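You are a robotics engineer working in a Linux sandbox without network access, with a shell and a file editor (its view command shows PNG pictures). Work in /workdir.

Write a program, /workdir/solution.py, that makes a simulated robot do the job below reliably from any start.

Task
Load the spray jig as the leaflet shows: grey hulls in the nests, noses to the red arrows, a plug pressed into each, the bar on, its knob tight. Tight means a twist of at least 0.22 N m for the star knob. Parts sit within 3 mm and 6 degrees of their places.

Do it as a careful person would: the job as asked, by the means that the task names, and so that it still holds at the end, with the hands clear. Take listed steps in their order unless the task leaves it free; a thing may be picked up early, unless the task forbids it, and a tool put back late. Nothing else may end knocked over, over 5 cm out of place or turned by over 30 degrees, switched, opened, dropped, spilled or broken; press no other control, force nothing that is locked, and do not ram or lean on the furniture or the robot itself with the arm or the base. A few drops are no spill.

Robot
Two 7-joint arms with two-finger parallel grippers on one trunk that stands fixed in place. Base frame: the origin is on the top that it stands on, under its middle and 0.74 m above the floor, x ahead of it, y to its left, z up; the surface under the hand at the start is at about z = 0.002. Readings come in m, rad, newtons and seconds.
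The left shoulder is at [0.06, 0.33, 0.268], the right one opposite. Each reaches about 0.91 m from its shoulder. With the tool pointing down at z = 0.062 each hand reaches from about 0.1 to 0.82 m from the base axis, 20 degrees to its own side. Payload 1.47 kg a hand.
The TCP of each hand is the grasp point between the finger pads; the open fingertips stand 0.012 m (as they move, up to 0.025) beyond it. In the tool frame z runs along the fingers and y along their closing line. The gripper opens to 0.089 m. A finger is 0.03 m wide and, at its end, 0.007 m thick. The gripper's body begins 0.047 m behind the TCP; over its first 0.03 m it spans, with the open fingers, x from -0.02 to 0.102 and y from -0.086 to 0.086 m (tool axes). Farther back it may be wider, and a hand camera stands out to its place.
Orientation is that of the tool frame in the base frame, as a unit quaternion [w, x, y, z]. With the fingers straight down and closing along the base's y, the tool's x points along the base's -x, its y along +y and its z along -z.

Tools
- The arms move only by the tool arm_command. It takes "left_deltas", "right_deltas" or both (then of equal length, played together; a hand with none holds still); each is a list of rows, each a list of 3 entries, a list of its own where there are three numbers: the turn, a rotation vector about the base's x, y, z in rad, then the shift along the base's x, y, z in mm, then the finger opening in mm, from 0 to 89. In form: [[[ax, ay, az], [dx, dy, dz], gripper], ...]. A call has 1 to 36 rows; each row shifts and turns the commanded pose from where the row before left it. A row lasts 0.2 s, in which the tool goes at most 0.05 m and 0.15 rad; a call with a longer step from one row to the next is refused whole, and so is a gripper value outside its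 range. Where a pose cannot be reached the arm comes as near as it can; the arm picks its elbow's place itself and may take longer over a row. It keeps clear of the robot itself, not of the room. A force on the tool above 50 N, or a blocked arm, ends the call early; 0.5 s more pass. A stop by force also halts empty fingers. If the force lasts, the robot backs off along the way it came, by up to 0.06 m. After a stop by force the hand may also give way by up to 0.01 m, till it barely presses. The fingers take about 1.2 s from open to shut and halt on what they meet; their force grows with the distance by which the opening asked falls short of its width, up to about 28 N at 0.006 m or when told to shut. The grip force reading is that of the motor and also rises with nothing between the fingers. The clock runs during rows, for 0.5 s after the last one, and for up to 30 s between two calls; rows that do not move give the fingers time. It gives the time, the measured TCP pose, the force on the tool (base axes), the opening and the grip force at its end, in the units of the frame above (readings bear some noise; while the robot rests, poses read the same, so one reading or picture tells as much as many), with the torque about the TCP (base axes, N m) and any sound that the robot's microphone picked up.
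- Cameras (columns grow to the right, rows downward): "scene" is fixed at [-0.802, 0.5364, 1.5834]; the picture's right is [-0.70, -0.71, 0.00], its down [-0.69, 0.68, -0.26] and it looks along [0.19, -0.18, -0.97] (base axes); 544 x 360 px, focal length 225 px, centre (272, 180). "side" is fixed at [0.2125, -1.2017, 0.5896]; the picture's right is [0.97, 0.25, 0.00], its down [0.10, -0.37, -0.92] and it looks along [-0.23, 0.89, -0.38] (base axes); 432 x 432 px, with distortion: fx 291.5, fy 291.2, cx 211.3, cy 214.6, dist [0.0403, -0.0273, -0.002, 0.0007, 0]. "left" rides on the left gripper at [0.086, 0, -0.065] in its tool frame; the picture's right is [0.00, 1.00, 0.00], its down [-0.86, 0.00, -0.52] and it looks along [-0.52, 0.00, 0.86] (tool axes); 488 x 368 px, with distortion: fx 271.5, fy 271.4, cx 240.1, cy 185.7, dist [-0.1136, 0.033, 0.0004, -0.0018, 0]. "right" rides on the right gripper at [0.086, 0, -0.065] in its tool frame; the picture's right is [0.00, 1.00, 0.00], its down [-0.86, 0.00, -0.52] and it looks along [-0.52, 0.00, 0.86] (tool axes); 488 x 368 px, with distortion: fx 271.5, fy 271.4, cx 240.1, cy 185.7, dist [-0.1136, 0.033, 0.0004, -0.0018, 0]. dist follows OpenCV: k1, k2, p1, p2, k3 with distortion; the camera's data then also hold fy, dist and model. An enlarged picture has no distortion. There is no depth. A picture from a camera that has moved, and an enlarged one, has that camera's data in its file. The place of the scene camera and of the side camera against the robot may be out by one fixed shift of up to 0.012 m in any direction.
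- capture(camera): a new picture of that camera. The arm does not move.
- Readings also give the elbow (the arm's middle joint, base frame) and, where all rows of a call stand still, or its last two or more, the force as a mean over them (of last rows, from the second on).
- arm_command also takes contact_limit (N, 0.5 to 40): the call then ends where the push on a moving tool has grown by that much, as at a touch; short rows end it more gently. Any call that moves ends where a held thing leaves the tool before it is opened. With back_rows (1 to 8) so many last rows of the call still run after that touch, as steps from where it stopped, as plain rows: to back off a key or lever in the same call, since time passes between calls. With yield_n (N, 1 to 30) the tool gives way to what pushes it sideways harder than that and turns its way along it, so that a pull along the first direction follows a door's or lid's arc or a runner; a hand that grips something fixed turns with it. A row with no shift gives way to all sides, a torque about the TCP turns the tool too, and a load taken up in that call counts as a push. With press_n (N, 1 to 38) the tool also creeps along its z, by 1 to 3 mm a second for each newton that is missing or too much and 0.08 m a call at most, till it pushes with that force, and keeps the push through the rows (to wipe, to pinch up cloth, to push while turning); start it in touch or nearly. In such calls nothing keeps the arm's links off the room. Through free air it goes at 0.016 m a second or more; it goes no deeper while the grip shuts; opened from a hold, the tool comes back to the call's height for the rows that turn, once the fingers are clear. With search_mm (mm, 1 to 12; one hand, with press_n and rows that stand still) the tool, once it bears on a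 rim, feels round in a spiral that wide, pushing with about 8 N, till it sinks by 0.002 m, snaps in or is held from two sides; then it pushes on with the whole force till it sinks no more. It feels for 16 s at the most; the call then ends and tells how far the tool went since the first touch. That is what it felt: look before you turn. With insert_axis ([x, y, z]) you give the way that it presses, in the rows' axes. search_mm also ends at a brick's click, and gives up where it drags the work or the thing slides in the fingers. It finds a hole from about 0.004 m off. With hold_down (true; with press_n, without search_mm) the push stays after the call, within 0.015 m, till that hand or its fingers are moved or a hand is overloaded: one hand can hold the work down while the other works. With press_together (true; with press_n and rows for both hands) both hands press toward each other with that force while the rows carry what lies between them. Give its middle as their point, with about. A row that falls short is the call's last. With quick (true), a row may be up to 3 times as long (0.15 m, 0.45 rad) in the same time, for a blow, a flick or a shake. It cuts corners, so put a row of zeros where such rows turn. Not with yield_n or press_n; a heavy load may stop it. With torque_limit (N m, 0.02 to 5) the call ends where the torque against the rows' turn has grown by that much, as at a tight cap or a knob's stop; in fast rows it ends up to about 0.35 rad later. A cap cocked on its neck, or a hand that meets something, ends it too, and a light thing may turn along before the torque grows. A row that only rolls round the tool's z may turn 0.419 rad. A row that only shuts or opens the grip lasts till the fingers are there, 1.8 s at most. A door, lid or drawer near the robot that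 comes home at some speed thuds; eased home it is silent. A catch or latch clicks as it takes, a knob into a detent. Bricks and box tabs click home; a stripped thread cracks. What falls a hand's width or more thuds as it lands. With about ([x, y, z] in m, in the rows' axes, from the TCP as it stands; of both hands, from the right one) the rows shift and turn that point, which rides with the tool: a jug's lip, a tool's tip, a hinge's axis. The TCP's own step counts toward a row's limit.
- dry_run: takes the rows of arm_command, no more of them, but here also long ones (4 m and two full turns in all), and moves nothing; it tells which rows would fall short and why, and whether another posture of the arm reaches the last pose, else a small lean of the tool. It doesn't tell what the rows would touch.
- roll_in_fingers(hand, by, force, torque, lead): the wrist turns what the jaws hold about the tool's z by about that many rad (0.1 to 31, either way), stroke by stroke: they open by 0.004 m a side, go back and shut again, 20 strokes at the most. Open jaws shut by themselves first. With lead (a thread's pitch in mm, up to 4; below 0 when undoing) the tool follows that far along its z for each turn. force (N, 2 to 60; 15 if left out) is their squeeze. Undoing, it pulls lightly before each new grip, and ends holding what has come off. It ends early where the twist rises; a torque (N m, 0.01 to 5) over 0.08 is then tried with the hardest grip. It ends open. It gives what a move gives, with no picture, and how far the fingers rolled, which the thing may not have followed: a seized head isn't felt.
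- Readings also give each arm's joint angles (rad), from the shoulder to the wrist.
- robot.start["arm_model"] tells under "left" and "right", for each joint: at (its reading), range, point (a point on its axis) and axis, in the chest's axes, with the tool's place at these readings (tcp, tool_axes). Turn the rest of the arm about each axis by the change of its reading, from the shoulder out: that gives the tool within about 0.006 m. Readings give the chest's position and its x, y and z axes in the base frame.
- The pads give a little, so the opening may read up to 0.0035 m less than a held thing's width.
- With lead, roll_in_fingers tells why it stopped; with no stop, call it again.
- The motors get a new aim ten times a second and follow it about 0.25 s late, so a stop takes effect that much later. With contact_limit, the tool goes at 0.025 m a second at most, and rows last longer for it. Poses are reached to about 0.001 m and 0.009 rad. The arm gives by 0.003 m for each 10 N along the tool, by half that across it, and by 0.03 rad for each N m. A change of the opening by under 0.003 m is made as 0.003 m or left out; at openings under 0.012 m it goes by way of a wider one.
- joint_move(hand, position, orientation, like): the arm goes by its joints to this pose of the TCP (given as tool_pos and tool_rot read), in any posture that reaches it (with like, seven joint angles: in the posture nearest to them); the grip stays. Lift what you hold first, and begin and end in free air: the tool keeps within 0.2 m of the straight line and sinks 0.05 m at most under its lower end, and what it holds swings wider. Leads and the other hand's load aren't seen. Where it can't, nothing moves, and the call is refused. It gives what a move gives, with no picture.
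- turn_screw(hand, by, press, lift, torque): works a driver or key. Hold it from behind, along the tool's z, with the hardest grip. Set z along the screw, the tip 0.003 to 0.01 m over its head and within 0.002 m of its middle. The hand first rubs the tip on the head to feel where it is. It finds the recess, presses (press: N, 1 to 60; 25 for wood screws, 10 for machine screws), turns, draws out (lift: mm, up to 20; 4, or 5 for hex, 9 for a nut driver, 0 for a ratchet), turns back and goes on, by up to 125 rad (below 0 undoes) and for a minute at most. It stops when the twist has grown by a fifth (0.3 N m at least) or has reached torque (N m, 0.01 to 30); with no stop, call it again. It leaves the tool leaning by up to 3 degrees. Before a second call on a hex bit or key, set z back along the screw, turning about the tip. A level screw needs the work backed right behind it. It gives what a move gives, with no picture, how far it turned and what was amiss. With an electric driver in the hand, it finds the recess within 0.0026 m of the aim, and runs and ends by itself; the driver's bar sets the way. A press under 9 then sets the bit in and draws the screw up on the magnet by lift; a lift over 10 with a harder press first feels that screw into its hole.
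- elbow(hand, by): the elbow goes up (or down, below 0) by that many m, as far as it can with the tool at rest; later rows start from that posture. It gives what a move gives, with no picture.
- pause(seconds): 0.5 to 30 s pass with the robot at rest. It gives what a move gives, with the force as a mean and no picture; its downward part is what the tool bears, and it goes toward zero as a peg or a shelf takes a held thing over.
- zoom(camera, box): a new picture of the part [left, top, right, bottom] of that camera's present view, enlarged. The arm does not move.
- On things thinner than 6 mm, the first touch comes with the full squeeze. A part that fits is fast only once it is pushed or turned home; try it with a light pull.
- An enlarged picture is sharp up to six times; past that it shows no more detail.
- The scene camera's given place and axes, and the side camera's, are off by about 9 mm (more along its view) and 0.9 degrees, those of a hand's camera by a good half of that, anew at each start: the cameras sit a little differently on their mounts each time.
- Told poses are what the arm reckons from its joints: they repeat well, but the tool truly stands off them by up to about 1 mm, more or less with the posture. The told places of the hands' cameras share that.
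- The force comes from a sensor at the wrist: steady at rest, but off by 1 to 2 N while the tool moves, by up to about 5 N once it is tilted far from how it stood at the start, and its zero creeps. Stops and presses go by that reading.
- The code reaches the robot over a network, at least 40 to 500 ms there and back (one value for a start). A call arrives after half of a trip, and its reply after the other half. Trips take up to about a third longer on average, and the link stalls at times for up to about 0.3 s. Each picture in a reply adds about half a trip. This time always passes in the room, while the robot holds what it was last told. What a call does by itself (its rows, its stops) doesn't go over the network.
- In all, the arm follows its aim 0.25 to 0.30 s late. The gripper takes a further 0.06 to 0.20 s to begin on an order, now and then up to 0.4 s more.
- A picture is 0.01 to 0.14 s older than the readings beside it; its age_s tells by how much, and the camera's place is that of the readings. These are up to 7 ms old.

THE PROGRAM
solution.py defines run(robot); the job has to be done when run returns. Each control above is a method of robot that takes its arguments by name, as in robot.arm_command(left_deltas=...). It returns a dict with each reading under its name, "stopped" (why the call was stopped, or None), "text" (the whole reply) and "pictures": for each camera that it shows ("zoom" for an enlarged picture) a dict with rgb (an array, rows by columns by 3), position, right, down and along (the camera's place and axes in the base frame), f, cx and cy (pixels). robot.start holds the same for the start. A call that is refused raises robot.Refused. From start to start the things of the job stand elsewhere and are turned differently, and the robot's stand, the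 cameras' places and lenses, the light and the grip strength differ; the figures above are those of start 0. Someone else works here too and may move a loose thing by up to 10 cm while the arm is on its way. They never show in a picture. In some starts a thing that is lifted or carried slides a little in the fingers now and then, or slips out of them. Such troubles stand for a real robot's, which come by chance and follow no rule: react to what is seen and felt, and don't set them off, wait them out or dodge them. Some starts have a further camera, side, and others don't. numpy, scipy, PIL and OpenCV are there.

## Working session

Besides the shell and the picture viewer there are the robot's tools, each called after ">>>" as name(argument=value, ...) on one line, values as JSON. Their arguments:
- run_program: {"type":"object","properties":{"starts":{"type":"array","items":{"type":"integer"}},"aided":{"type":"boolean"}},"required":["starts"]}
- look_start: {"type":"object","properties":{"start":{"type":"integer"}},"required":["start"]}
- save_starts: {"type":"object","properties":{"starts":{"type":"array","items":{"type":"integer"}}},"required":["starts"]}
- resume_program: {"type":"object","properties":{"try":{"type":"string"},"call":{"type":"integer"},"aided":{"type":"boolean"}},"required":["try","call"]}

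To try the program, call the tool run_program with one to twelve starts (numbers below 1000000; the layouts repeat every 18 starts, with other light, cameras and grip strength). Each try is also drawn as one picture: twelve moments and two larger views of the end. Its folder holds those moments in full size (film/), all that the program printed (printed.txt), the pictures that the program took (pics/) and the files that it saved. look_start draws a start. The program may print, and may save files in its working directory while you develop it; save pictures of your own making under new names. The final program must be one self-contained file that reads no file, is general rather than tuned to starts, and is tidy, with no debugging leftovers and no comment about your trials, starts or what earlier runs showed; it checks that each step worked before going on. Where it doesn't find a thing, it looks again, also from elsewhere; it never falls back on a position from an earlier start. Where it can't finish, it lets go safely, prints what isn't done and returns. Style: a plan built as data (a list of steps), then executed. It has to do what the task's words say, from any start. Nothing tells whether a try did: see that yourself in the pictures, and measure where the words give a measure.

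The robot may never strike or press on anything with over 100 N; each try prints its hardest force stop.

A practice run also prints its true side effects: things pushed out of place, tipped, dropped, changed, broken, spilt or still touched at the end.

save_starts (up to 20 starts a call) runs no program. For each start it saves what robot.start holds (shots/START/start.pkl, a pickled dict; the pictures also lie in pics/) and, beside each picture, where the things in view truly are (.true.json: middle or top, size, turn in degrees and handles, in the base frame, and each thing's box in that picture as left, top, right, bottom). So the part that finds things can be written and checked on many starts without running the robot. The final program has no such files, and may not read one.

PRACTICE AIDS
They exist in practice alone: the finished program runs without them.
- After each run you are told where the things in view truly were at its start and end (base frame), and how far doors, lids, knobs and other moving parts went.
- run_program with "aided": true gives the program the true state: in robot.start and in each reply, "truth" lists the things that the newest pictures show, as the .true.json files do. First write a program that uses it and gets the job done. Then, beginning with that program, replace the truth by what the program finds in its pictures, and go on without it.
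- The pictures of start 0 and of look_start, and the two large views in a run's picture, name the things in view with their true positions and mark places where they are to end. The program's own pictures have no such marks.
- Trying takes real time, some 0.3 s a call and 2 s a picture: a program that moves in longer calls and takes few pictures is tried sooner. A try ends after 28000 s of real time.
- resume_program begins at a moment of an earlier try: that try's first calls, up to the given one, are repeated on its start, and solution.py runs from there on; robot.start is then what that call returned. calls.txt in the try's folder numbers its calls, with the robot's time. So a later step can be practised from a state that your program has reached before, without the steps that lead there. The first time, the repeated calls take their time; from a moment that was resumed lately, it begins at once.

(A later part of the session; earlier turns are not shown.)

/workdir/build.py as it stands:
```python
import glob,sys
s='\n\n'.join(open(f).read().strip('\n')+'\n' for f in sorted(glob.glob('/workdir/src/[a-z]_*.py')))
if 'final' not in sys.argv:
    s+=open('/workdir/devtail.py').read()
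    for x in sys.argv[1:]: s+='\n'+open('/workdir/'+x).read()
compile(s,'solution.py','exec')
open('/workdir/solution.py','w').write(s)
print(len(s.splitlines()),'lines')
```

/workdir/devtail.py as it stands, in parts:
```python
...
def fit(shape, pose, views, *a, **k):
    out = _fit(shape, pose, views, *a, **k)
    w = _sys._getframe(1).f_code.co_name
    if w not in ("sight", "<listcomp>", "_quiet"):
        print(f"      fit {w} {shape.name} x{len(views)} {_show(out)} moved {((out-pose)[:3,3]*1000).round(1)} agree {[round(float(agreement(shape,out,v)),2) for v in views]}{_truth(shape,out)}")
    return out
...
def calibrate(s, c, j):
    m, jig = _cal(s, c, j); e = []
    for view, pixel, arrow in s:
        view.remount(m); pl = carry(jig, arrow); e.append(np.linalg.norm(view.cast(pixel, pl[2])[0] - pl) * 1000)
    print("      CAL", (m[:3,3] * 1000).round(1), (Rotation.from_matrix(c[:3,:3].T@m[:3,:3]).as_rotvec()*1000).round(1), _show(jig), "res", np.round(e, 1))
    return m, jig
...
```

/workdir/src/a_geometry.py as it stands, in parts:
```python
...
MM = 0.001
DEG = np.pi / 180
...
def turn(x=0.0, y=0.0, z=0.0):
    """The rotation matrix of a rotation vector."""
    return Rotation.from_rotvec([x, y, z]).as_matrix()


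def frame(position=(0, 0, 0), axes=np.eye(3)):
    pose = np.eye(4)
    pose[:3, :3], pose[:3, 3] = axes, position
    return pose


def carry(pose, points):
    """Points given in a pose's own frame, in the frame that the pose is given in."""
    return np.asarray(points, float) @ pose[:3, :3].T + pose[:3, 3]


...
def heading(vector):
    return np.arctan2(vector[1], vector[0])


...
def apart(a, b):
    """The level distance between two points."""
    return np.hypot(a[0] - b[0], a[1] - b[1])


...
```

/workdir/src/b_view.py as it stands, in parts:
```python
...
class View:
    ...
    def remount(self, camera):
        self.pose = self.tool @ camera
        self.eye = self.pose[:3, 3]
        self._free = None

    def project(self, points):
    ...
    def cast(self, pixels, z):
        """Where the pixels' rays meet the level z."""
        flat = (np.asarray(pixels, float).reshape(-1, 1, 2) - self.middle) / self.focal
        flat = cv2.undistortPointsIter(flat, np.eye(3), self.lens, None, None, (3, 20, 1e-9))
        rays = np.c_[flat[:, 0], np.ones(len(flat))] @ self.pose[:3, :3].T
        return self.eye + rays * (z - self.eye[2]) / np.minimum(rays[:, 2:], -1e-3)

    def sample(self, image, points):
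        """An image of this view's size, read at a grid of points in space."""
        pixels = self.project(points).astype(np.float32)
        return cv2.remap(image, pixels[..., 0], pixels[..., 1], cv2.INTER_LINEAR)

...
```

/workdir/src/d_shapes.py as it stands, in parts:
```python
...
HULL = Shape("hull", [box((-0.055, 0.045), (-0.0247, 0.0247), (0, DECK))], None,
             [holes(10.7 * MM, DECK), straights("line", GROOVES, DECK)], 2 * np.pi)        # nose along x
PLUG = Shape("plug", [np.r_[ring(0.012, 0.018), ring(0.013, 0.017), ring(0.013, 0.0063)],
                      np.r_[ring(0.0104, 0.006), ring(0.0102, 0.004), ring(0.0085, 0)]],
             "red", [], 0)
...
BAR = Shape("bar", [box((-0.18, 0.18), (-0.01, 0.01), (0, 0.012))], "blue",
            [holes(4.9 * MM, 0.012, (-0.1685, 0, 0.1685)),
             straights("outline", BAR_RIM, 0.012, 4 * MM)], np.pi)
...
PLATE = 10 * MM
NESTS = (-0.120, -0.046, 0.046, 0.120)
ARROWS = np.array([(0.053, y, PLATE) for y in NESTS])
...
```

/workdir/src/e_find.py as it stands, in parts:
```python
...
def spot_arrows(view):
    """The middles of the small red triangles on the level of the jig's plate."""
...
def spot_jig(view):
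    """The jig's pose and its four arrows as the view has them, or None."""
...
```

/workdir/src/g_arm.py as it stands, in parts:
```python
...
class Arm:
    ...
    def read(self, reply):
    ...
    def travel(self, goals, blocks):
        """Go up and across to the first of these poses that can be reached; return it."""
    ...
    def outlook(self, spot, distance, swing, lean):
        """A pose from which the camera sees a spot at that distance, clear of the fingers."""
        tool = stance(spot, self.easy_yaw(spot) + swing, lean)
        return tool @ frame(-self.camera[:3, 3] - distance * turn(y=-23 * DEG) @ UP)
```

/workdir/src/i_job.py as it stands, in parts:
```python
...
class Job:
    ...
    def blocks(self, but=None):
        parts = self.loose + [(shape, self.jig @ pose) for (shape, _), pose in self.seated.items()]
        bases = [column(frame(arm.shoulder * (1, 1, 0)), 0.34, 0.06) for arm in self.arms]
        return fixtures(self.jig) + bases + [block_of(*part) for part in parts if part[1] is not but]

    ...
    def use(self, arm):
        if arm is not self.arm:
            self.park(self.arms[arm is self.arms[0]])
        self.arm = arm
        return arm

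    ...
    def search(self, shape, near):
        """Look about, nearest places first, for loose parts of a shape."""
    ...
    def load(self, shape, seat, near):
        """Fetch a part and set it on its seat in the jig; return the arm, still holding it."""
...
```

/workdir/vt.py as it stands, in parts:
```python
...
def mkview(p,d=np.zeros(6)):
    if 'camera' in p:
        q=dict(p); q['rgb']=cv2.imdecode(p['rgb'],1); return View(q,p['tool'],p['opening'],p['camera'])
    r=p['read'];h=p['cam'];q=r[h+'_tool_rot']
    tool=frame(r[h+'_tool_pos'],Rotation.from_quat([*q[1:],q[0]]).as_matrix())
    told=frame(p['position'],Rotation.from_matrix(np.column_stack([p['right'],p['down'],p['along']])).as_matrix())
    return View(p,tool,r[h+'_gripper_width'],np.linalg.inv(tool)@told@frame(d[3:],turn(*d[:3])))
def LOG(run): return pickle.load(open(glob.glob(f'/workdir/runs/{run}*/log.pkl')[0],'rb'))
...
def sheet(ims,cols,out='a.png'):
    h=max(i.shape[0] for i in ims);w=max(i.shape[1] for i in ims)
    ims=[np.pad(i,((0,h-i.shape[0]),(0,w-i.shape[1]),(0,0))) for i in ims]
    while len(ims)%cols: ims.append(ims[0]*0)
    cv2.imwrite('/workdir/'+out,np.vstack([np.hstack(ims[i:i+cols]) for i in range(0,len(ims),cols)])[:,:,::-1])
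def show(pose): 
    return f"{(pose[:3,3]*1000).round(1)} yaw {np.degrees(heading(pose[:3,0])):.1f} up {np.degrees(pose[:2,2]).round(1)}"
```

View /workdir/a.png

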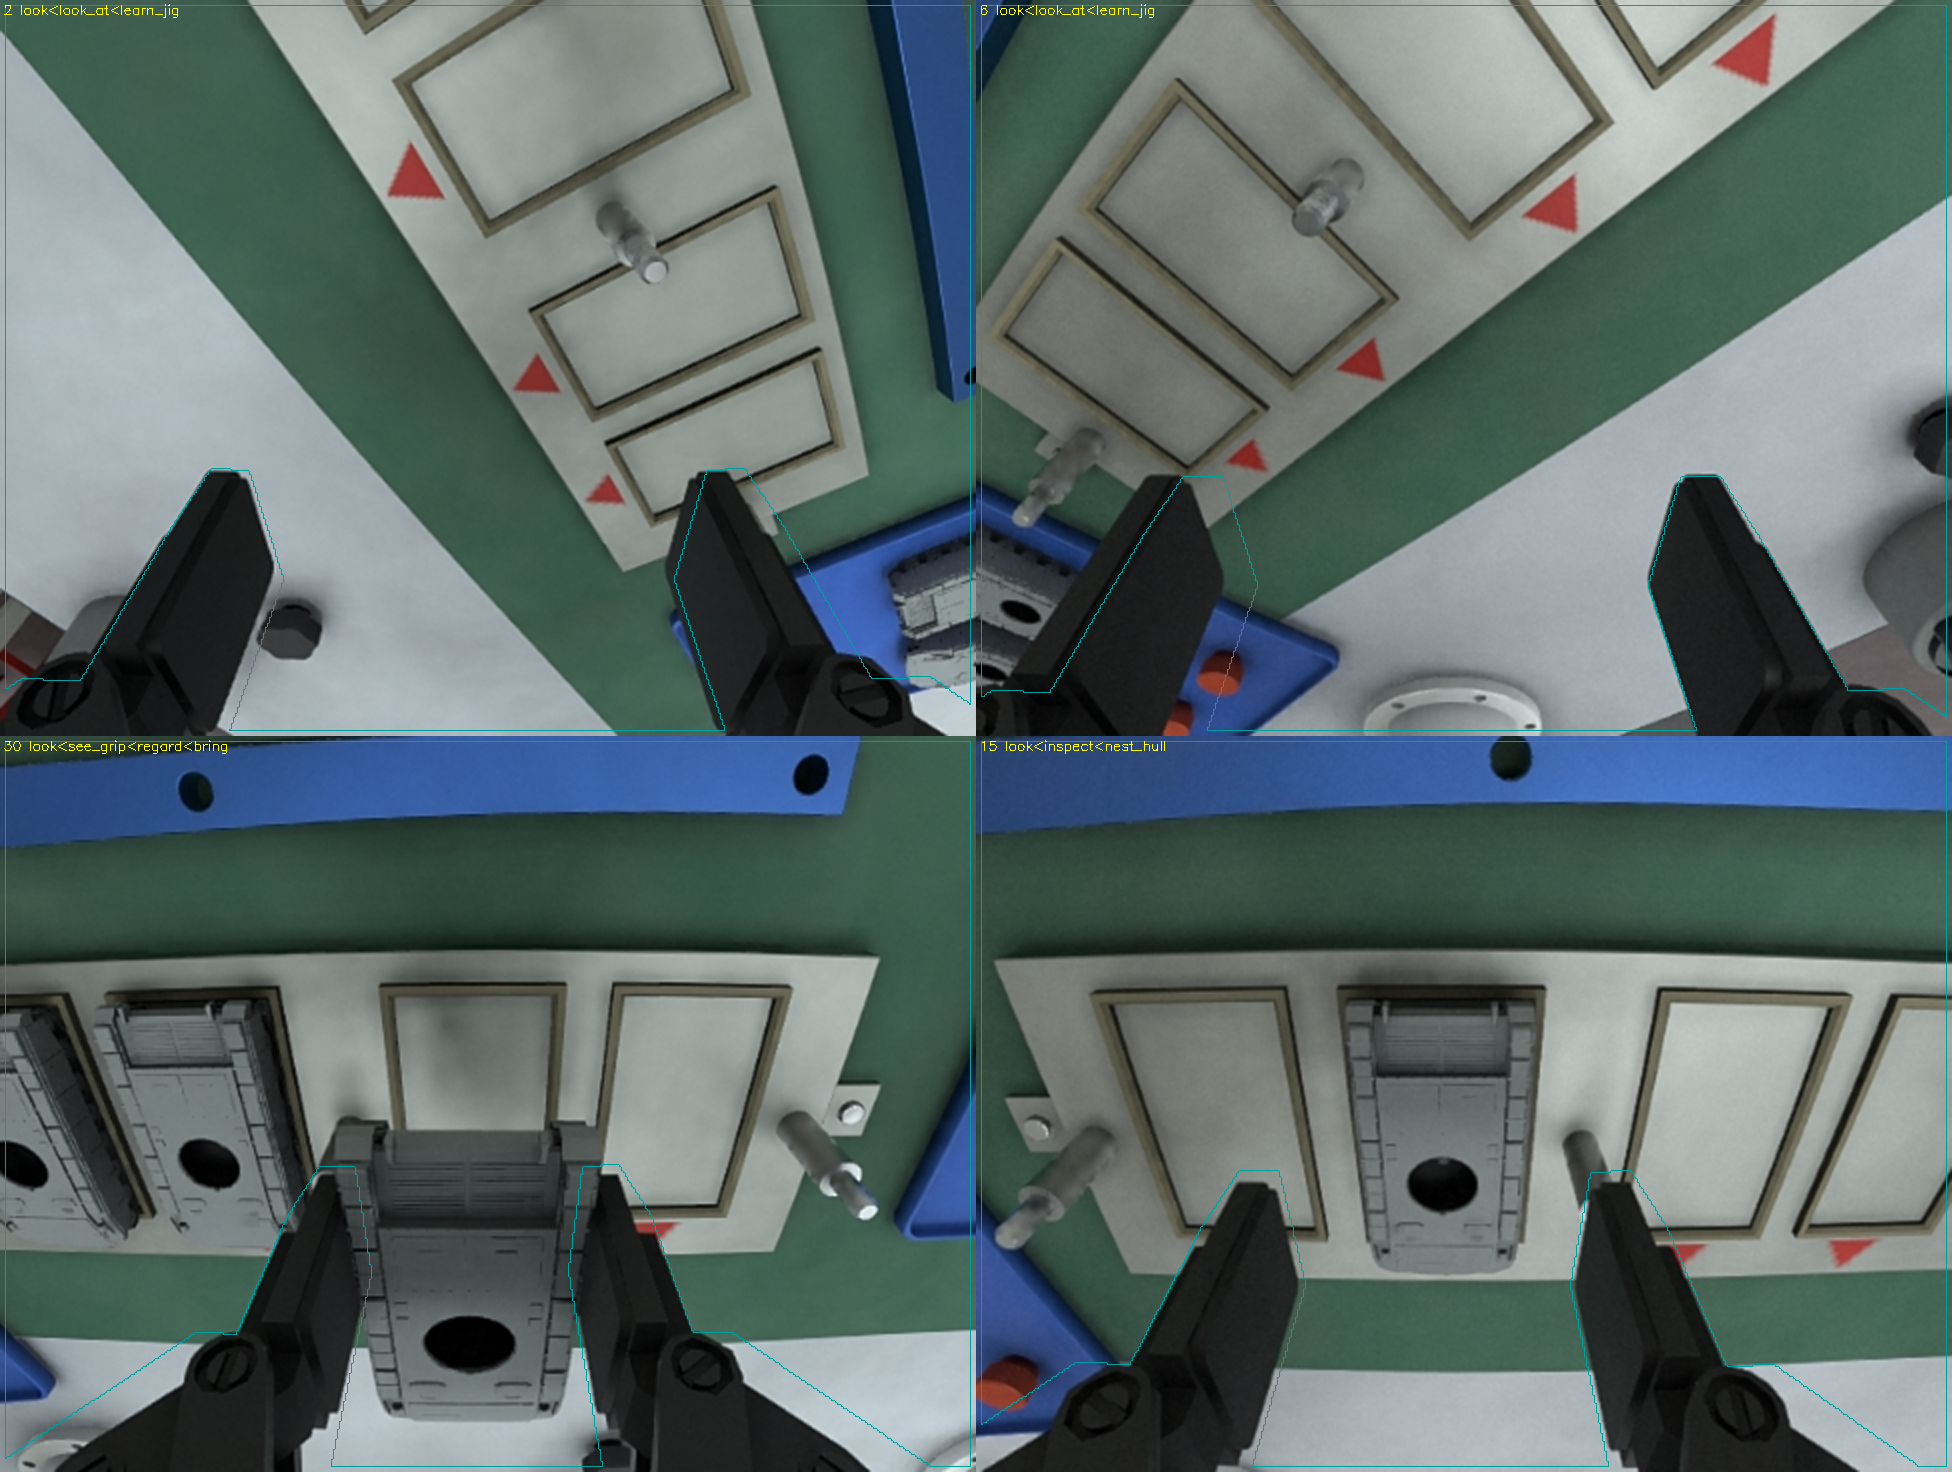

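```bash
cd /workdir && cat > t_n.py <<'E'
from vt import *
import re,collections
for s in (0,9):
    L=LOG(f'019_start{s}')
    txt=open(f'runs/019_start{s}/printed.txt').read()
    for p in L[:34]:
        told=frame(p['position'],Rotation.from_matrix(np.column_stack([p['right'],p['down'],p['along']])).as_matrix())
        c=np.linalg.inv(p['tool'])@told
        m=re.search(rf"#{p['n']-1} \d+s \w (\w+)",txt)
        print(s,p['cam'][0],m.group(1) if m else '?',(c[:3,3]*1000).round(1),(Rotation.from_matrix(c[:3,:3]).as_rotvec()*1000).round(1),(told[:3,3]*1000).round(1), (p['tool'][:3,3]*1000).round(1))
E
python3 t_n.py | cut -c1-150
```

```text
0 r travel [ 86.4   0.8 -65.4] [-426.1 -427.2 1525.5] [300.9  49.9 380.4] [271.9   4.4 286.4]
0 r travel [ 87.3   0.5 -65.4] [-425.3 -424.  1527.2] [292.8 128.2 247.3] [230.7 154.8 161.7]
0 r travel [ 85.9   1.1 -65.5] [-426.4 -424.9 1528.7] [297.9 132.  193.7] [257.6  56.  128.4]
0 r travel [ 85.5  -0.1 -65.6] [-425.4 -428.5 1527. ] [232.8   1.6 247. ] [288.2 -34.  161.7]
0 l travel [ 87.4  -1.5 -64.8] [-431.1 -417.9 1525. ] [315.8  57.8 381.9] [277.4  97.5 288.1]
0 l travel [ 85.2  -0.8 -64.4] [-422.7 -427.3 1525.6] [233.2 -35.4 247.9] [289.3  -1.6 163.6]
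0 l travel [ 87.2  -0.7 -63.9] [-426.5 -425.3 1526.9] [309.9  -1.9 194.1] [257.   67.2 130. ]
0 l travel [ 86.6   1.  -63.8] [-428.5 -426.6 1525.8] [285.3 166.  247.9] [239.  117.8 163.6]
0 l travel [ 87.1   0.4 -64. ] [-426.9 -422.3 1526.2] [336.2 406.5 342.4] [282.9 391.2 249.6]
0 l travel [ 87.    0.4 -63.8] [-427.  -425.2 1526.7] [442.1 437.2 161. ] [358.  414.2  97.4]
0 l follow [ 87.3   0.3 -64.1] [-426.3 -425.3 1526.6] [441.4 437.2 120.1] [357.1 414.   56.2]
0 l feel [ 87.2   0.3 -64.4] [-426.2 -423.  1527.2] [441.4 436.7  99.8] [357.4 413.9  35.2]
0 l set_fingers [ 87.3   0.3 -64.1] [-427.  -424.4 1526.9] [441.5 436.7 100. ] [357.5 413.9  35.5]
0 l follow [ 87.4   0.3 -64.1] [-426.9 -423.7 1527. ] [441.6 437.3 172.7] [357.5 414.5 108.2]
0 l travel [ 87.7  -0.5 -63.8] [-428.  -422.8 1526.3] [427.  107.6 172.1] [339.4 106.5 108.1]
0 l follow [ 87.6   0.3 -64. ] [-426.6 -425.3 1526.5] [425.2 109.  162.9] [338.  108.3  98.4]
0 l travel [ 87.3   0.8 -64.1] [-425.2 -426.6 1526.1] [335.7 406.2 342.3] [283.  391.  248.9]
0 l travel [ 87.3   1.1 -64.3] [-424.5 -424.9 1527.5] [414.3 523.1 161.7] [332.2 493.2  97.4]
0 l follow [ 87.1   0.3 -64.1] [-427.  -426.  1527.9] [413.1 524.2 121. ] [331.6 493.8  56.7]
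0 l feel [ 87.3   1.1 -64. ] [-427.1 -425.7 1527.7] [413.5 524.1 100. ] [331.5 494.4  35.8]
0 l set_fingers [ 87.2   1.1 -63.9] [-426.8 -425.5 1527.7] [413.5 524.2 100.2] [331.6 494.5  36.1]
0 l follow [ 87.3   0.9 -63.6] [-426.5 -425.  1527.7] [413.5 524.6 171.8] [331.6 494.7 108. ]
0 l travel [ 87.8   0.2 -64.3] [-426.3 -424.  1526. ] [426.  181.7 172.8] [338.5 180.9 108.2]
0 l follow [ 87.9   0.2 -64.1] [-426.3 -424.6 1528.5] [425.3 182.2 162.9] [337.3 181.8  99. ]
0 r travel [ 87.    1.1 -65.3] [-426.8 -426.7 1526. ] [ 340.6 -286.3  341. ] [ 286.7 -293.3  246.8]
0 r travel [ 86.6   0.2 -65.6] [-426.  -421.4 1526.6] [ 575.5 -307.5  162.5] [ 489.2 -316.2   97.1]
0 r follow [ 86.9   0.7 -65.8] [-425.9 -424.4 1526.3] [ 574.6 -307.2  123.1] [ 488.3 -316.    57.1]
0 r feel [ 86.6   1.  -65.8] [-426.  -424.4 1527.5] [ 574.7 -308.3  102.3] [ 488.4 -316.    36.5]
0 r set_fingers [ 86.5   1.  -65.8] [-425.7 -424.4 1527. ] [ 574.8 -308.3  102.5] [ 488.6 -316.    36.7]
0 r follow [ 87.    0.9 -65.2] [-427.9 -424.8 1527.3] [ 575.3 -308.2  174. ] [ 488.8 -315.9  108.6]
0 r travel [ 87.5   0.8 -65.8] [-426.9 -423.3 1525.6] [426.3  11.8 173.9] [338.8  13.4 108.1]
0 r follow [ 87.    0.4 -65.2] [-429.  -424.1 1525.7] [425.   12.8 164.2] [338.1  14.   98.8]
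0 r travel [ 87.3   0.8 -65.1] [-428.  -425.1 1526.6] [ 340.6 -286.8  340.7] [ 286.2 -293.7  246.6]
0 r travel [ 86.6   1.2 -65.7] [-424.8 -422.3 1527.2] [ 502.6 -229.1  182.1] [ 431.9 -240.4  100.3]
9 r travel [ 87.3   0.5 -64.9] [-426.5 -424.9 1527.9] [300.2  51.4 381. ] [270.7   5.3 287. ]
9 r travel [ 86.8  -0.4 -65.1] [-425.3 -425.4 1525.8] [340.5 174.8 248.2] [279.9 203.4 162.9]
9 r travel [ 87.2   0.7 -65.2] [-427.7 -427.2 1530. ] [347.4 178.6 194.6] [303.9 103.1 129.3]
9 r travel [ 86.2   1.2 -65.8] [-425.9 -428.6 1530.1] [280.2  48.9 248.3] [334.2  10.1 162.6]
9 l travel [ 85.9  -1.3 -64.5] [-426.2 -422.8 1528.5] [365.5 110.8 379.2] [321.  141.9 286.5]
9 l travel [ 85.1   0.6 -64.3] [-424.5 -425.6 1527.2] [292.4   8.  247.4] [342.7  50.2 163.3]
9 l travel [ 86.   -0.9 -64.3] [-425.1 -426.2 1530.7] [377.4  61.  194.3] [311.1 115.9 130. ]
9 l travel [ 87.2  -0.1 -63.9] [-426.7 -426.2 1528.5] [332.3 220.2 248. ] [299.5 160.7 163.9]
9 l travel [ 87.   -0.9 -64. ] [-426.7 -426.  1527.9] [386.5 466.7 344.2] [335.6 445.2 251.4]
9 l travel [ 86.8  -1.1 -64.2] [-426.1 -424.1 1528.8] [444.1 418.  161.4] [358.1 405.1  97.4]
9 l follow [ 87.   -0.6 -64.2] [-426.5 -425.6 1530.2] [443.  419.2 120. ] [356.9 406.6  55.8]
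9 l feel [ 87.1  -0.8 -64.1] [-426.6 -425.7 1530.1] [443.3 418.6  99.7] [357.2 405.8  35.6]
9 l set_fingers [ 87.   -0.8 -64.1] [-427.5 -423.9 1527.4] [443.3 419.   99.9] [357.3 405.8  35.8]
9 l follow [ 86.6  -0.7 -63.9] [-427.7 -425.8 1529.3] [442.9 419.5 172.3] [357.4 406.3 108.2]
9 l travel [ 86.3  -0.6 -64.1] [-424.7 -424.2 1529.3] [476.4 157.8 171.4] [389.7 156.3 107.8]
9 l follow [ 86.9  -0.9 -64. ] [-426.3 -425.1 1528.6] [477.3 157.3 162.6] [390.4 156.   98.6]
9 l travel [ 87.   -0.8 -63.4] [-427.6 -428.7 1527.8] [385.3 467.  344.7] [334.7 445.6 252.1]
9 l travel [ 87.   -0.9 -63.7] [-428.5 -426.9 1528. ] [426.7 508.6 161.5] [342.3 488.2  97.6]
9 l follow [ 86.6  -0.9 -64.1] [-426.5 -425.2 1528.2] [426.9 509.1 120.8] [342.7 488.8  56.7]
9 l feel [ 87.2  -0.8 -64.4] [-426.4 -425.  1528.3] [426.9 509.6 100. ] [342.1 489.2  35.6]
9 l set_fingers [ 87.1  -1.  -64.2] [-426.9 -425.4 1528.3] [426.9 509.6 100.1] [342.2 489.1  35.9]
9 l follow [ 86.7  -0.9 -63.8] [-426.7 -424.8 1528. ] [426.9 508.7 172.4] [342.6 488.4 108.6]
9 l travel [ 86.1  -1.1 -64.9] [-425.7 -423.1 1528.7] [476.3 231.3 172.2] [390.1 229.8 107.5]
9 l follow [ 87.   -0.9 -64.4] [-426.5 -424.3 1530.5] [476.9 231.5 163.3] [389.8 230.   99.1]
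9 r travel [ 87.3   0.2 -65.2] [-423.8 -426.3 1528.6] [ 388.9 -236.5  336.7] [ 335.9 -251.3  242.7]
9 r travel [ 86.7  -0.6 -65.6] [-424.4 -424.  1526.6] [ 587.4 -263.5  162.6] [ 500.6 -261.6   97.2]
9 r follow [ 87.1  -0.2 -65.6] [-425.2 -425.8 1528.5] [ 587.  -263.5  121.9] [ 499.9 -261.3   56.3]
9 r feel [ 87.1  -0.7 -65.3] [-425.4 -424.3 1529. ] [ 587.5 -264.1  100.7] [ 500.4 -261.8   35.4]
9 r set_fingers [ 87.3  -0.6 -65.1] [-426.7 -425.9 1528.6] [ 587.5 -264.1  100.9] [ 500.4 -261.7   35.6]
9 r follow [ 87.   -0.7 -65.2] [-427.  -426.  1528.6] [ 587.6 -264.4  173.5] [ 500.8 -262.1  108.1]
9 r travel [ 86.4  -0.3 -65.1] [-425.5 -425.9 1526.8] [475.6  63.6 172.9] [389.1  64.  108. ]
9 r travel [ 87.2  -0.8 -65.1] [-426.5 -427.2 1527.1] [ 587.6 -264.1  173.2] [ 500.5 -262.2  107.9]
9 r travel [ 87.8   0.4 -64.6] [-427.7 -427.7 1529. ] [ 478.1 -257.2  342.1] [ 423.1 -266.   248.4]
9 r travel [ 87.5  -0.2 -65.9] [-425.3 -426.  1528.9] [ 587.5 -263.1  163.3] [ 500.2 -260.4   97.2]
```

```bash
cd /workdir && cat > t_n.py <<'E'
from vt import *
def told(p): return frame(p['position'],Rotation.from_matrix(np.column_stack([p['right'],p['down'],p['along']])).as_matrix())
for s in (0,1,6,9):
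    L=LOG(f'019_start{s}')
    T=[x for p in L for x in (p['truth'] or []) if 'jig' in x['name'] or 'stud' in x['name']][:1]
    print(s,T)
    for cam in ('right','left'):
        P=[p for p in L[:10] if p['cam']==cam and ('learn' in p['tag'] or 'find_jig' in p['tag'])]
        for mode in (0,1):
            nom=P[0]['camera']
            views=[]
            for p in P:
                q=dict(p)
                if mode: q['tool']=told(p)@np.linalg.inv(nom)
                views.append(mkview(q))
            jig=spot_jig(views[0])[0]; S=[]
            for view in views:
                for seen in spot_arrows(view):
                    gaps=np.linalg.norm(carry(jig,ARROWS)-seen,axis=1)
                    if gaps.min()<0.025: S.append((view,view.project(seen),ARROWS[gaps.argmin()]))
            m,j=calibrate(S,nom,jig); e=[]
            for view,pixel,arrow in S:
                view.remount(m); pl=carry(j,arrow); e.append(np.linalg.norm(view.cast(pixel,pl[2])[0]-pl)*1000)
            print('  ',cam,mode,(m[:3,3]*1000).round(1),show(j),'rms',np.sqrt(np.mean(np.square(e))).round(2))
E
python3 t_n.py | cut -c1-250
```

```text
0 []
   right 0 [ 83.4   2.5 -65.5] [314.7  59.2   0.6] yaw 179.7 up [0. 0.] rms 0.13
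   right 1 [ 82.3   1.5 -65. ] [315.5  58.1   0.3] yaw 179.9 up [0. 0.] rms 0.17
   left 0 [ 83.4  -5.5 -62.5] [314.8  61.1  -0. ] yaw -179.6 up [0. 0.] rms 0.51
   left 1 [ 83.6  -2.7 -62.4] [315.8  59.6  -0.4] yaw -179.9 up [0. 0.] rms 0.13
1 []
   right 0 [ 94.3  -0.6 -67. ] [314.5   9.6   0.1] yaw 180.0 up [0. 0.] rms 0.13
   right 1 [ 92.1  -0.7 -67.4] [315.3   9.8   0.2] yaw 180.0 up [0. 0.] rms 0.09
   left 0 [ 85.   -3.5 -62.9] [314.6  10.9   0.3] yaw -179.5 up [0. 0.] rms 0.23
   left 1 [ 84.4  -1.7 -63.1] [315.6  11.2  -0. ] yaw -179.8 up [0. 0.] rms 0.09
6 []
   right 0 [ 89.8  -1.4 -65.9] [365.  -39.   -0.1] yaw -179.5 up [0. 0.] rms 0.13
   right 1 [ 90.   -3.2 -65.6] [364.6 -39.7  -0.1] yaw 180.0 up [0. 0.] rms 0.15
   left 0 [ 94.2   2.6 -66.6] [364.8 -40.4   0.1] yaw 180.0 up [0. 0.] rms 0.21
   left 1 [ 94.3   2.7 -66.9] [364.9 -40.7   0.2] yaw -180.0 up [0. 0.] rms 0.11
9 []
   right 0 [ 86.3   2.9 -69.4] [364.4 109.4  -0.7] yaw 179.8 up [0. 0.] rms 0.19
   right 1 [ 85.5   3.4 -70.1] [365.3 109.7   0.3] yaw 180.0 up [0. 0.] rms 0.09
   left 0 [ 80.6   4.5 -61.8] [365.5 110.1   0.3] yaw -179.7 up [0. 0.] rms 0.11
   left 1 [ 81.    6.2 -60.8] [365.9 110.7  -0.1] yaw -179.8 up [0. 0.] rms 0.16
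```

```bash
cd /workdir && cat > t_cal.py <<'E'
from vt import *
def told(p): return frame(p['position'],Rotation.from_matrix(np.column_stack([p['right'],p['down'],p['along']])).as_matrix())
def recal(L):
    out={}
    for cam in ('right','left'):
        P=[p for p in L[:10] if p['cam']==cam and ('learn' in p['tag'] or 'find_jig' in p['tag'])]
        nom=P[0]['camera']
        views=[mkview(dict(p,tool=told(p)@np.linalg.inv(nom))) for p in P]
        jig=spot_jig(views[0])[0]; S=[]
        for view in views:
            for seen in spot_arrows(view):
                gaps=np.linalg.norm(carry(jig,ARROWS)-seen,axis=1)
                if gaps.min()<0.025: S.append((view,view.project(seen),ARROWS[gaps.argmin()]))
        m,j=calibrate(S,nom,jig); out[cam]=(nom,m,j)
    return out
def view2(p,C):
    nom,m,j=C[p['cam']]
    return mkview(dict(p,tool=told(p)@np.linalg.inv(nom),camera=m))
E
cat > t_n.py <<'E'
from t_cal import *
L=LOG('019_start9'); C=recal(L)
ims=[]
for i in (2,15,30):
    v=view2(L[i],C); j=C[L[i]['cam']][2]
    xs=np.arange(-70,70,0.2)*MM; ys=np.arange(-160,160,0.2)*MM
    g=np.stack(np.meshgrid(ys,xs,[0.014]),axis=-1)[:,:,0][...,[1,0,2]]
    im=v.sample(v.rgb,carry(j,g)).clip(0,255).astype(np.uint8)
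    for x in range(-60,61,10): im[int((x+70)*5),::6]=(255,0,0) if x else (0,0,255)
    for y in NESTS:
        for d in (-25,25): im[::6,int((y*1000+d+160)*5)]=(255,0,0)
    print(i,carry(np.linalg.inv(j),v.eye))
    ims.append(im)
sheet(ims,1)
E
python3 t_n.py
```

```text
2 [ 0.0154 -0.0675  0.1993]
15 [-0.1063 -0.041   0.1594]
30 [-0.1104  0.049   0.1776]
```

View /workdir/a.png

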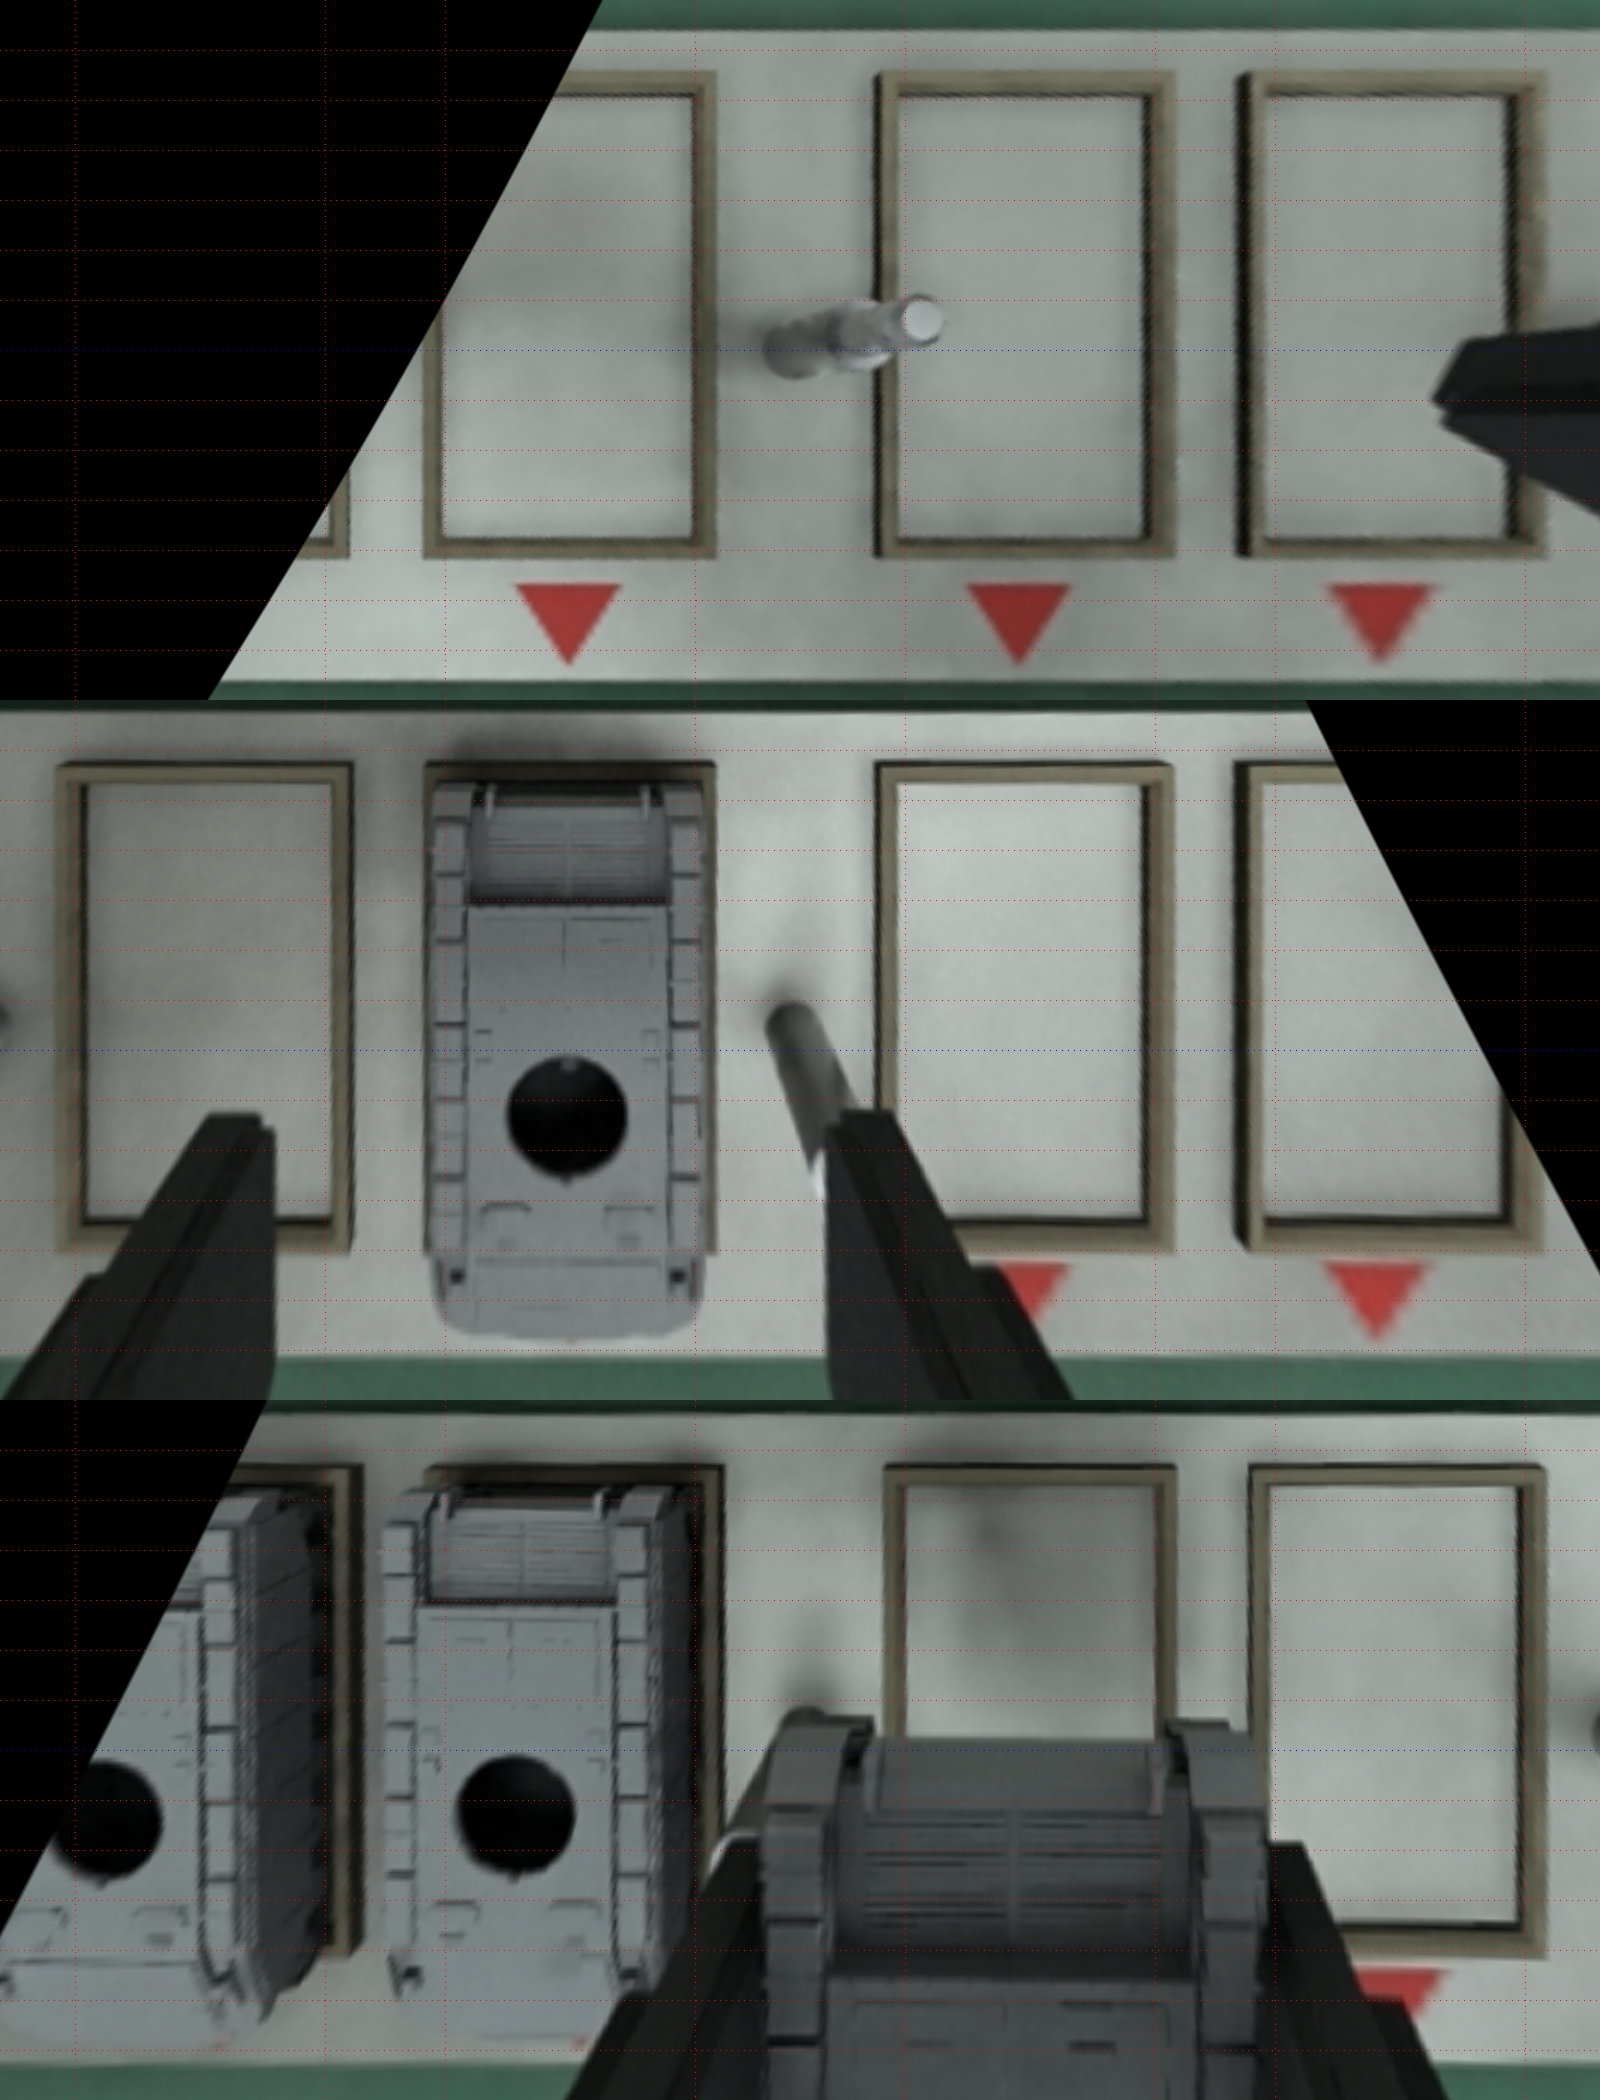

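```bash
cd /workdir && cat > t_n.py <<'E'
from t_cal import *
for s in (0,1,6,9):
    L=LOG(f'019_start{s}'); C=recal(L)
    J={0:(315,60),1:(315,10),6:(365,-40),9:(365,110)}[s]
    for i,p in enumerate(L):
        if 'inspect' not in p['tag']: continue
        v=view2(p,C); j=C[p['cam']][2]
        shape=HULL if 'nest' in p['tag'] else PLUG if 'plug' in p['tag'] else BAR
        loc=carry(np.linalg.inv(j),v.tool[:3,3]); y=min(NESTS,key=lambda y:abs(y-loc[1]))
        seat=frame((0,y,PLATE if shape is HULL else 0.0242)) if shape is not BAR else frame((0,0,0.043),turn(z=np.pi/2))
        pose=fit(shape,j@seat,[v],(5*MM,5*MM,0,0,0,0.1*bool(shape.period)))
        rel=np.linalg.inv(j)@pose
        T=min([x for x in p['truth'] if x['name'].endswith(shape.name)],key=lambda k:apart(k['centre'],pose[:3,3]))
        tr=np.array([J[0]-T['centre'][0]*1000,J[1]-T['centre'][1]*1000-seat[1,3]*1000])
        print(s,i,p['cam'][0],shape.name,((rel-seat)[:2,3]*1000).round(1),round(np.degrees(heading((np.linalg.inv(seat)@rel)[:3,0])),1),'true',tr.round(1))
E
python3 t_n.py
```

```text
0 15 l hull [-0.3 -0.5] 0.0 true [-4. -1.]
0 23 l hull [-0.2 -0.3] 0.4 true [-4.  0.]
0 31 r hull [-0.5 -0. ] -0.1 true [-4.  0.]
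0 39 r hull [ 1.2 -0.2] -0.1 true [-3.  0.]
0 47 r plug [-0.6 -0.5] -0.0 true [-1. -1.]
0 55 r plug [ 1.1 -0.4] -0.0 true [ 1. -1.]
0 63 l plug [-1.7  0.1] 0.0 true [-2.  1.]
1 15 l hull [-0.7  0. ] 0.7 true [-4.  0.]
1 31 l hull [-0.1  0. ] 0.5 true [-4.  0.]
1 39 r hull [-0.9 -0.2] 0.3 true [-5.  0.]
1 47 r hull [-0.3 -0.1] -0.1 true [-4.  0.]
1 55 r plug [-0.4  0.2] -0.0 true [-1. -1.]
1 63 r plug [-1.4 -0.3] -0.0 true [-2. -1.]
1 71 l plug [-1.  -0.1] 0.0 true [-1.  0.]
1 79 l plug [-1.1  0.3] 0.0 true [-1.  1.]
1 89 l bar [-0.3  1.7] 0.2 true [0. 1.]
6 15 l hull [-0.4  0.5] 0.2 true [-4.  1.]
6 23 l hull [-0.3  0.3] 0.1 true [-4.  0.]
6 31 r hull [-0.9 -0.1] 0.3 true [-4.  0.]
6 47 r hull [-0.1  0.5] 0.2 true [-4.  0.]
6 55 r plug [-0.9 -0.6] 0.0 true [-1. -1.]
9 15 l hull [-0.9  0.1] -0.0 true [-4.  0.]
9 23 l hull [-0.2  0.2] 0.3 true [-3.  0.]
9 39 r hull [-0.4 -0.3] -0.3 true [-4.  0.]
9 47 r hull [ 0.5 -0.2] 0.1 true [-4.  0.]
```

```bash
cd /workdir && cat t_list.py; ls shots/0 shots/0/pics; cat > t_n.py <<'E'
from vt import *
for s in range(18):
    S=pickle.load(open(f'shots/{s}/start.pkl','rb')); o=[]
    for n in ('left','right'):
        p=S['pictures'][n]; q=S[n+'_tool_rot']; tool=frame(S[n+'_tool_pos'],Rotation.from_quat([*q[1:],q[0]]).as_matrix())
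        told=frame(p['position'],Rotation.from_matrix(np.column_stack([p['right'],p['down'],p['along']])).as_matrix())
        c=np.linalg.inv(tool)@told; o+= [(c[:3,3]*1000).round(1),(c[:3,0]*1000).round(0)[[0,2]],round(np.degrees(np.arcsin(c[0,2])),2)]
    print(s,*o)
print(S['arm_model']['left']['range'])
E
python3 t_n.py; python3 t_list.py | cut -c1-330
```

```text
import json,glob,pickle,sys
for i in map(int,sys.argv[1:]):
    s=pickle.load(open(f'shots/{i}/start.pkl','rb'))
    t=json.load(open(f'shots/{i}/pics/000_right.true.json'))
    print('==',i,s['left_tool_pos'],s['right_tool_pos'],s['chest position'],list(s['pictures']), round(s['pictures']['left']['f']),round(s['pictures']['right']['f']))
    print('   '+' | '.join(f"{x['name'].split()[-1]} {x['centre'][0]:.3f},{x['centre'][1]:.3f} {x['yaw']:.0f}"+(f" {x['size']}" if i in (0,1) or x['name'] in('clamp bar',) or 'jig' in x['name'] else '') for x in t['things']))
shots/0:
pics
start.pkl

shots/0/pics:
000_left.json
000_left.png
000_left.true.json
000_right.json
000_right.png
000_right.true.json
000_scene.json
000_scene.png
000_scene.true.json
000_side.json
000_side.png
000_side.true.json
0 [ 85.2  -0.3 -63.9] [1. 1.] -31.22 [ 85.7  -0.5 -65.6] [1. 2.] -31.1
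1 [ 85.5   0.9 -64.1] [-0. -1.] -31.11 [ 85.1  -0.1 -65.6] [ 0. -0.] -31.12
2 [ 86.   -0.6 -64.4] [0. 0.] -31.23 [ 86.   -0.7 -65.4] [1. 1.] -31.15
3 [ 85.6  -1.  -64.1] [1. 0.] -31.21 [ 86.6  -0.8 -65.7] [-1. -1.] -31.22
4 [ 87.2   0.5 -64.6] [0. 3.] -31.13 [ 86.8   0.5 -65.3] [2. 3.] -31.15
5 [ 85.5  -0.5 -64. ] [ 0. -1.] -31.13 [ 86.1  -1.  -65.2] [ 0. -2.] -31.17
6 [ 86.2  -0.8 -64.5] [ 1. -1.] -31.14 [ 86.6  -0.6 -65.1] [ 1. -1.] -31.1
7 [ 87.    0.7 -64.1] [ 0. -0.] -31.18 [ 86.2   0.7 -65.4] [-0. -1.] -31.28
8 [ 86.9  -1.1 -64. ] [-1. -2.] -31.06 [ 87.2  -0.2 -65.4] [-1. -1.] -31.05
9 [ 86.3   0.8 -64.1] [-1.  1.] -31.16 [ 85.4   0.5 -65.1] [-1.  2.] -31.18
10 [ 86.9  -0.3 -64.3] [1. 0.] -31.18 [ 87.    0.4 -65.3] [ 2. -0.] -31.17
11 [ 86.8   1.  -64.1] [ 0. -1.] -31.22 [ 86.2   0.9 -65.2] [-1. -1.] -31.2
12 [ 86.9  -0.4 -64.1] [-1. -1.] -31.17 [ 87.2   0.3 -65.2] [0. 1.] -31.17
13 [ 86.7   0.9 -64.3] [1. 1.] -31.24 [ 85.8   0.7 -65.1] [-1.  1.] -31.16
14 [ 86.6  -1.2 -64.1] [ 0. -0.] -31.15 [ 87.   -0.5 -64.9] [1. 0.] -31.19
15 [ 86.6  -0.8 -64.3] [0. 1.] -31.07 [ 86.8  -0.4 -65.2] [-0.  1.] -31.05
16 [ 86.9   1.1 -63.8] [-1. -1.] -31.12 [ 86.    1.2 -65.8] [-0.  1.] -31.03
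17 [ 85.3   0.4 -64.3] [-1. -0.] -31.18 [ 85.5  -0.3 -65.3] [-0.  1.] -31.16
[[-3.05433, 3.05433], [-2.02458, 2.05949], [-3.05433, 3.05433], [-0.05236, 3.15905], [-3.05433, 3.05433], [-1.65806, 3.10669], [-3.05433, 3.05433]]
```

```bash
cd /workdir && cat > x1.py <<'E'

def _run(robot):
    job = Job(robot); arm = job.use(job.arms[1])
    for spot, sw in (((0.3,0.05,0),0),((0.3,0.0,0),-90),((0.3,0.05,0),90),((0.4,-0.3,0),0)):
        arm.travel([arm.outlook(np.array(spot),0.24,sw*DEG,15*DEG)], job.blocks())
        print('R', (arm.tool[:3,3]*1000).round(1), (arm.tool[:3,2]*1000).round(1))
        for k in range(3):
            r = robot._r.capture(camera='right'); p = r['pictures']['right']
            print('R  cap', r['time_s'], p['age_s'], p['position'], p['along'], r.get('right_tool_pos'))
        r = robot._r.pause(seconds=0.5); print('R  pause', r['time_s'], r['right_tool_pos'])
        r = robot._r.capture(camera='right'); p = r['pictures']['right']
        print('R  cap', r['time_s'], p['age_s'], p['position'], p['along'], r.get('right_tool_pos'))
    print(list(r)); print(r['text'])
    print('\n'*3)
E
python3 build.py x1.py
```

```text
1285 lines
```

>>> run_program(starts=[0], aided=true)

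```text
start 0: the program ran to its end; ended at 8 s after 3 calls; force stops 0; side effects: none; picture: runs/020_start0/film.png
truly, at the start (base frame, m): primed hull middle [0.313, 0.486, 0.017], turned -70.0 degrees; primed hull middle [0.338, 0.408, 0.017], turned -75.0 degrees; primed hull middle [0.456, -0.237, 0.017], turned 100.0 degrees; primed hull middle [0.468, -0.318, 0.017], turned -84.0 degrees; clamp bar middle [0.438, 0.065, 0.008], turned -96.0 degrees; masking plug middle [0.224, 0.372, 0.015], turned -72.0 degrees; masking plug middle [0.338, -0.254, 0.015], turned -82.0 degrees; masking plug middle [0.349, -0.335, 0.015], turned -82.0 degrees; star knob middle [0.158, -0.115, 0.011], turned 157.0 degrees; blue kitting tray middle [0.283, 0.434, 0.007], turned -72.0 degrees; leaflet middle [0.599, 0.06, 0.133], turned -91.0 degrees
truly, at the end (base frame, m): primed hull middle [0.313, 0.486, 0.017], turned -70.0 degrees; primed hull middle [0.338, 0.408, 0.017], turned -75.0 degrees; primed hull middle [0.456, -0.237, 0.017], turned 100.0 degrees; primed hull middle [0.468, -0.318, 0.017], turned -84.0 degrees; clamp bar middle [0.438, 0.065, 0.008], turned -96.0 degrees; masking plug middle [0.224, 0.372, 0.015], turned -72.0 degrees; masking plug middle [0.338, -0.254, 0.015], turned -82.0 degrees; masking plug middle [0.349, -0.335, 0.015], turned -82.0 degrees; star knob middle [0.158, -0.115, 0.011], turned 157.0 degrees; blue kitting tray middle [0.283, 0.434, 0.007], turned -72.0 degrees; leaflet middle [0.599, 0.06, 0.133], turned -91.0 degrees; blue kitting tray middle [0.418, -0.284, 0.007], turned -82.0 degrees
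   #1 4s l travel<park<use<_run [350.4 379.6 249.4] [-170.5    0.1    0.2] q[-0.15 -0.63 -0.02  2.54 -0.01  1.23  0.  ] E[-69 311 535] F[0.0, 0.2, 0.2] w88.9  
   #2 8s r travel<_run [283.1  22.1 151.5] [-122.1   15.     0.2] q[ 0.95 -0.22  0.06  2.6   0.02  0.5  -0.02] E[  50 -338  565] F[0.4, -0.2, 0.0] w88.9  
R [283.1  22.1 151.5] [ 140.   217.8 -965.9]
CRASH Traceback (most recent call last):
  File "solution.py", line 1266, in run
    _run(_Proxy(robot))
    ~~~~^^^^^^^^^^^^^^^
  File "solution.py", line 1280, in _run
    print('R  cap', r['time_s'], p['age_s'], p['position'], p['along'], r.get('right_tool_pos'))
                    ~^^^^^^^^^^
KeyError: 'time_s'

END real 8s cpu 0s robot 8s calls 2 pics 0
```

```bash
cd /workdir && sed -i "s/print('R  cap', r\['time_s'\], /print('R  cap', /" x1.py && python3 build.py x1.py
```

```text
1285 lines
```

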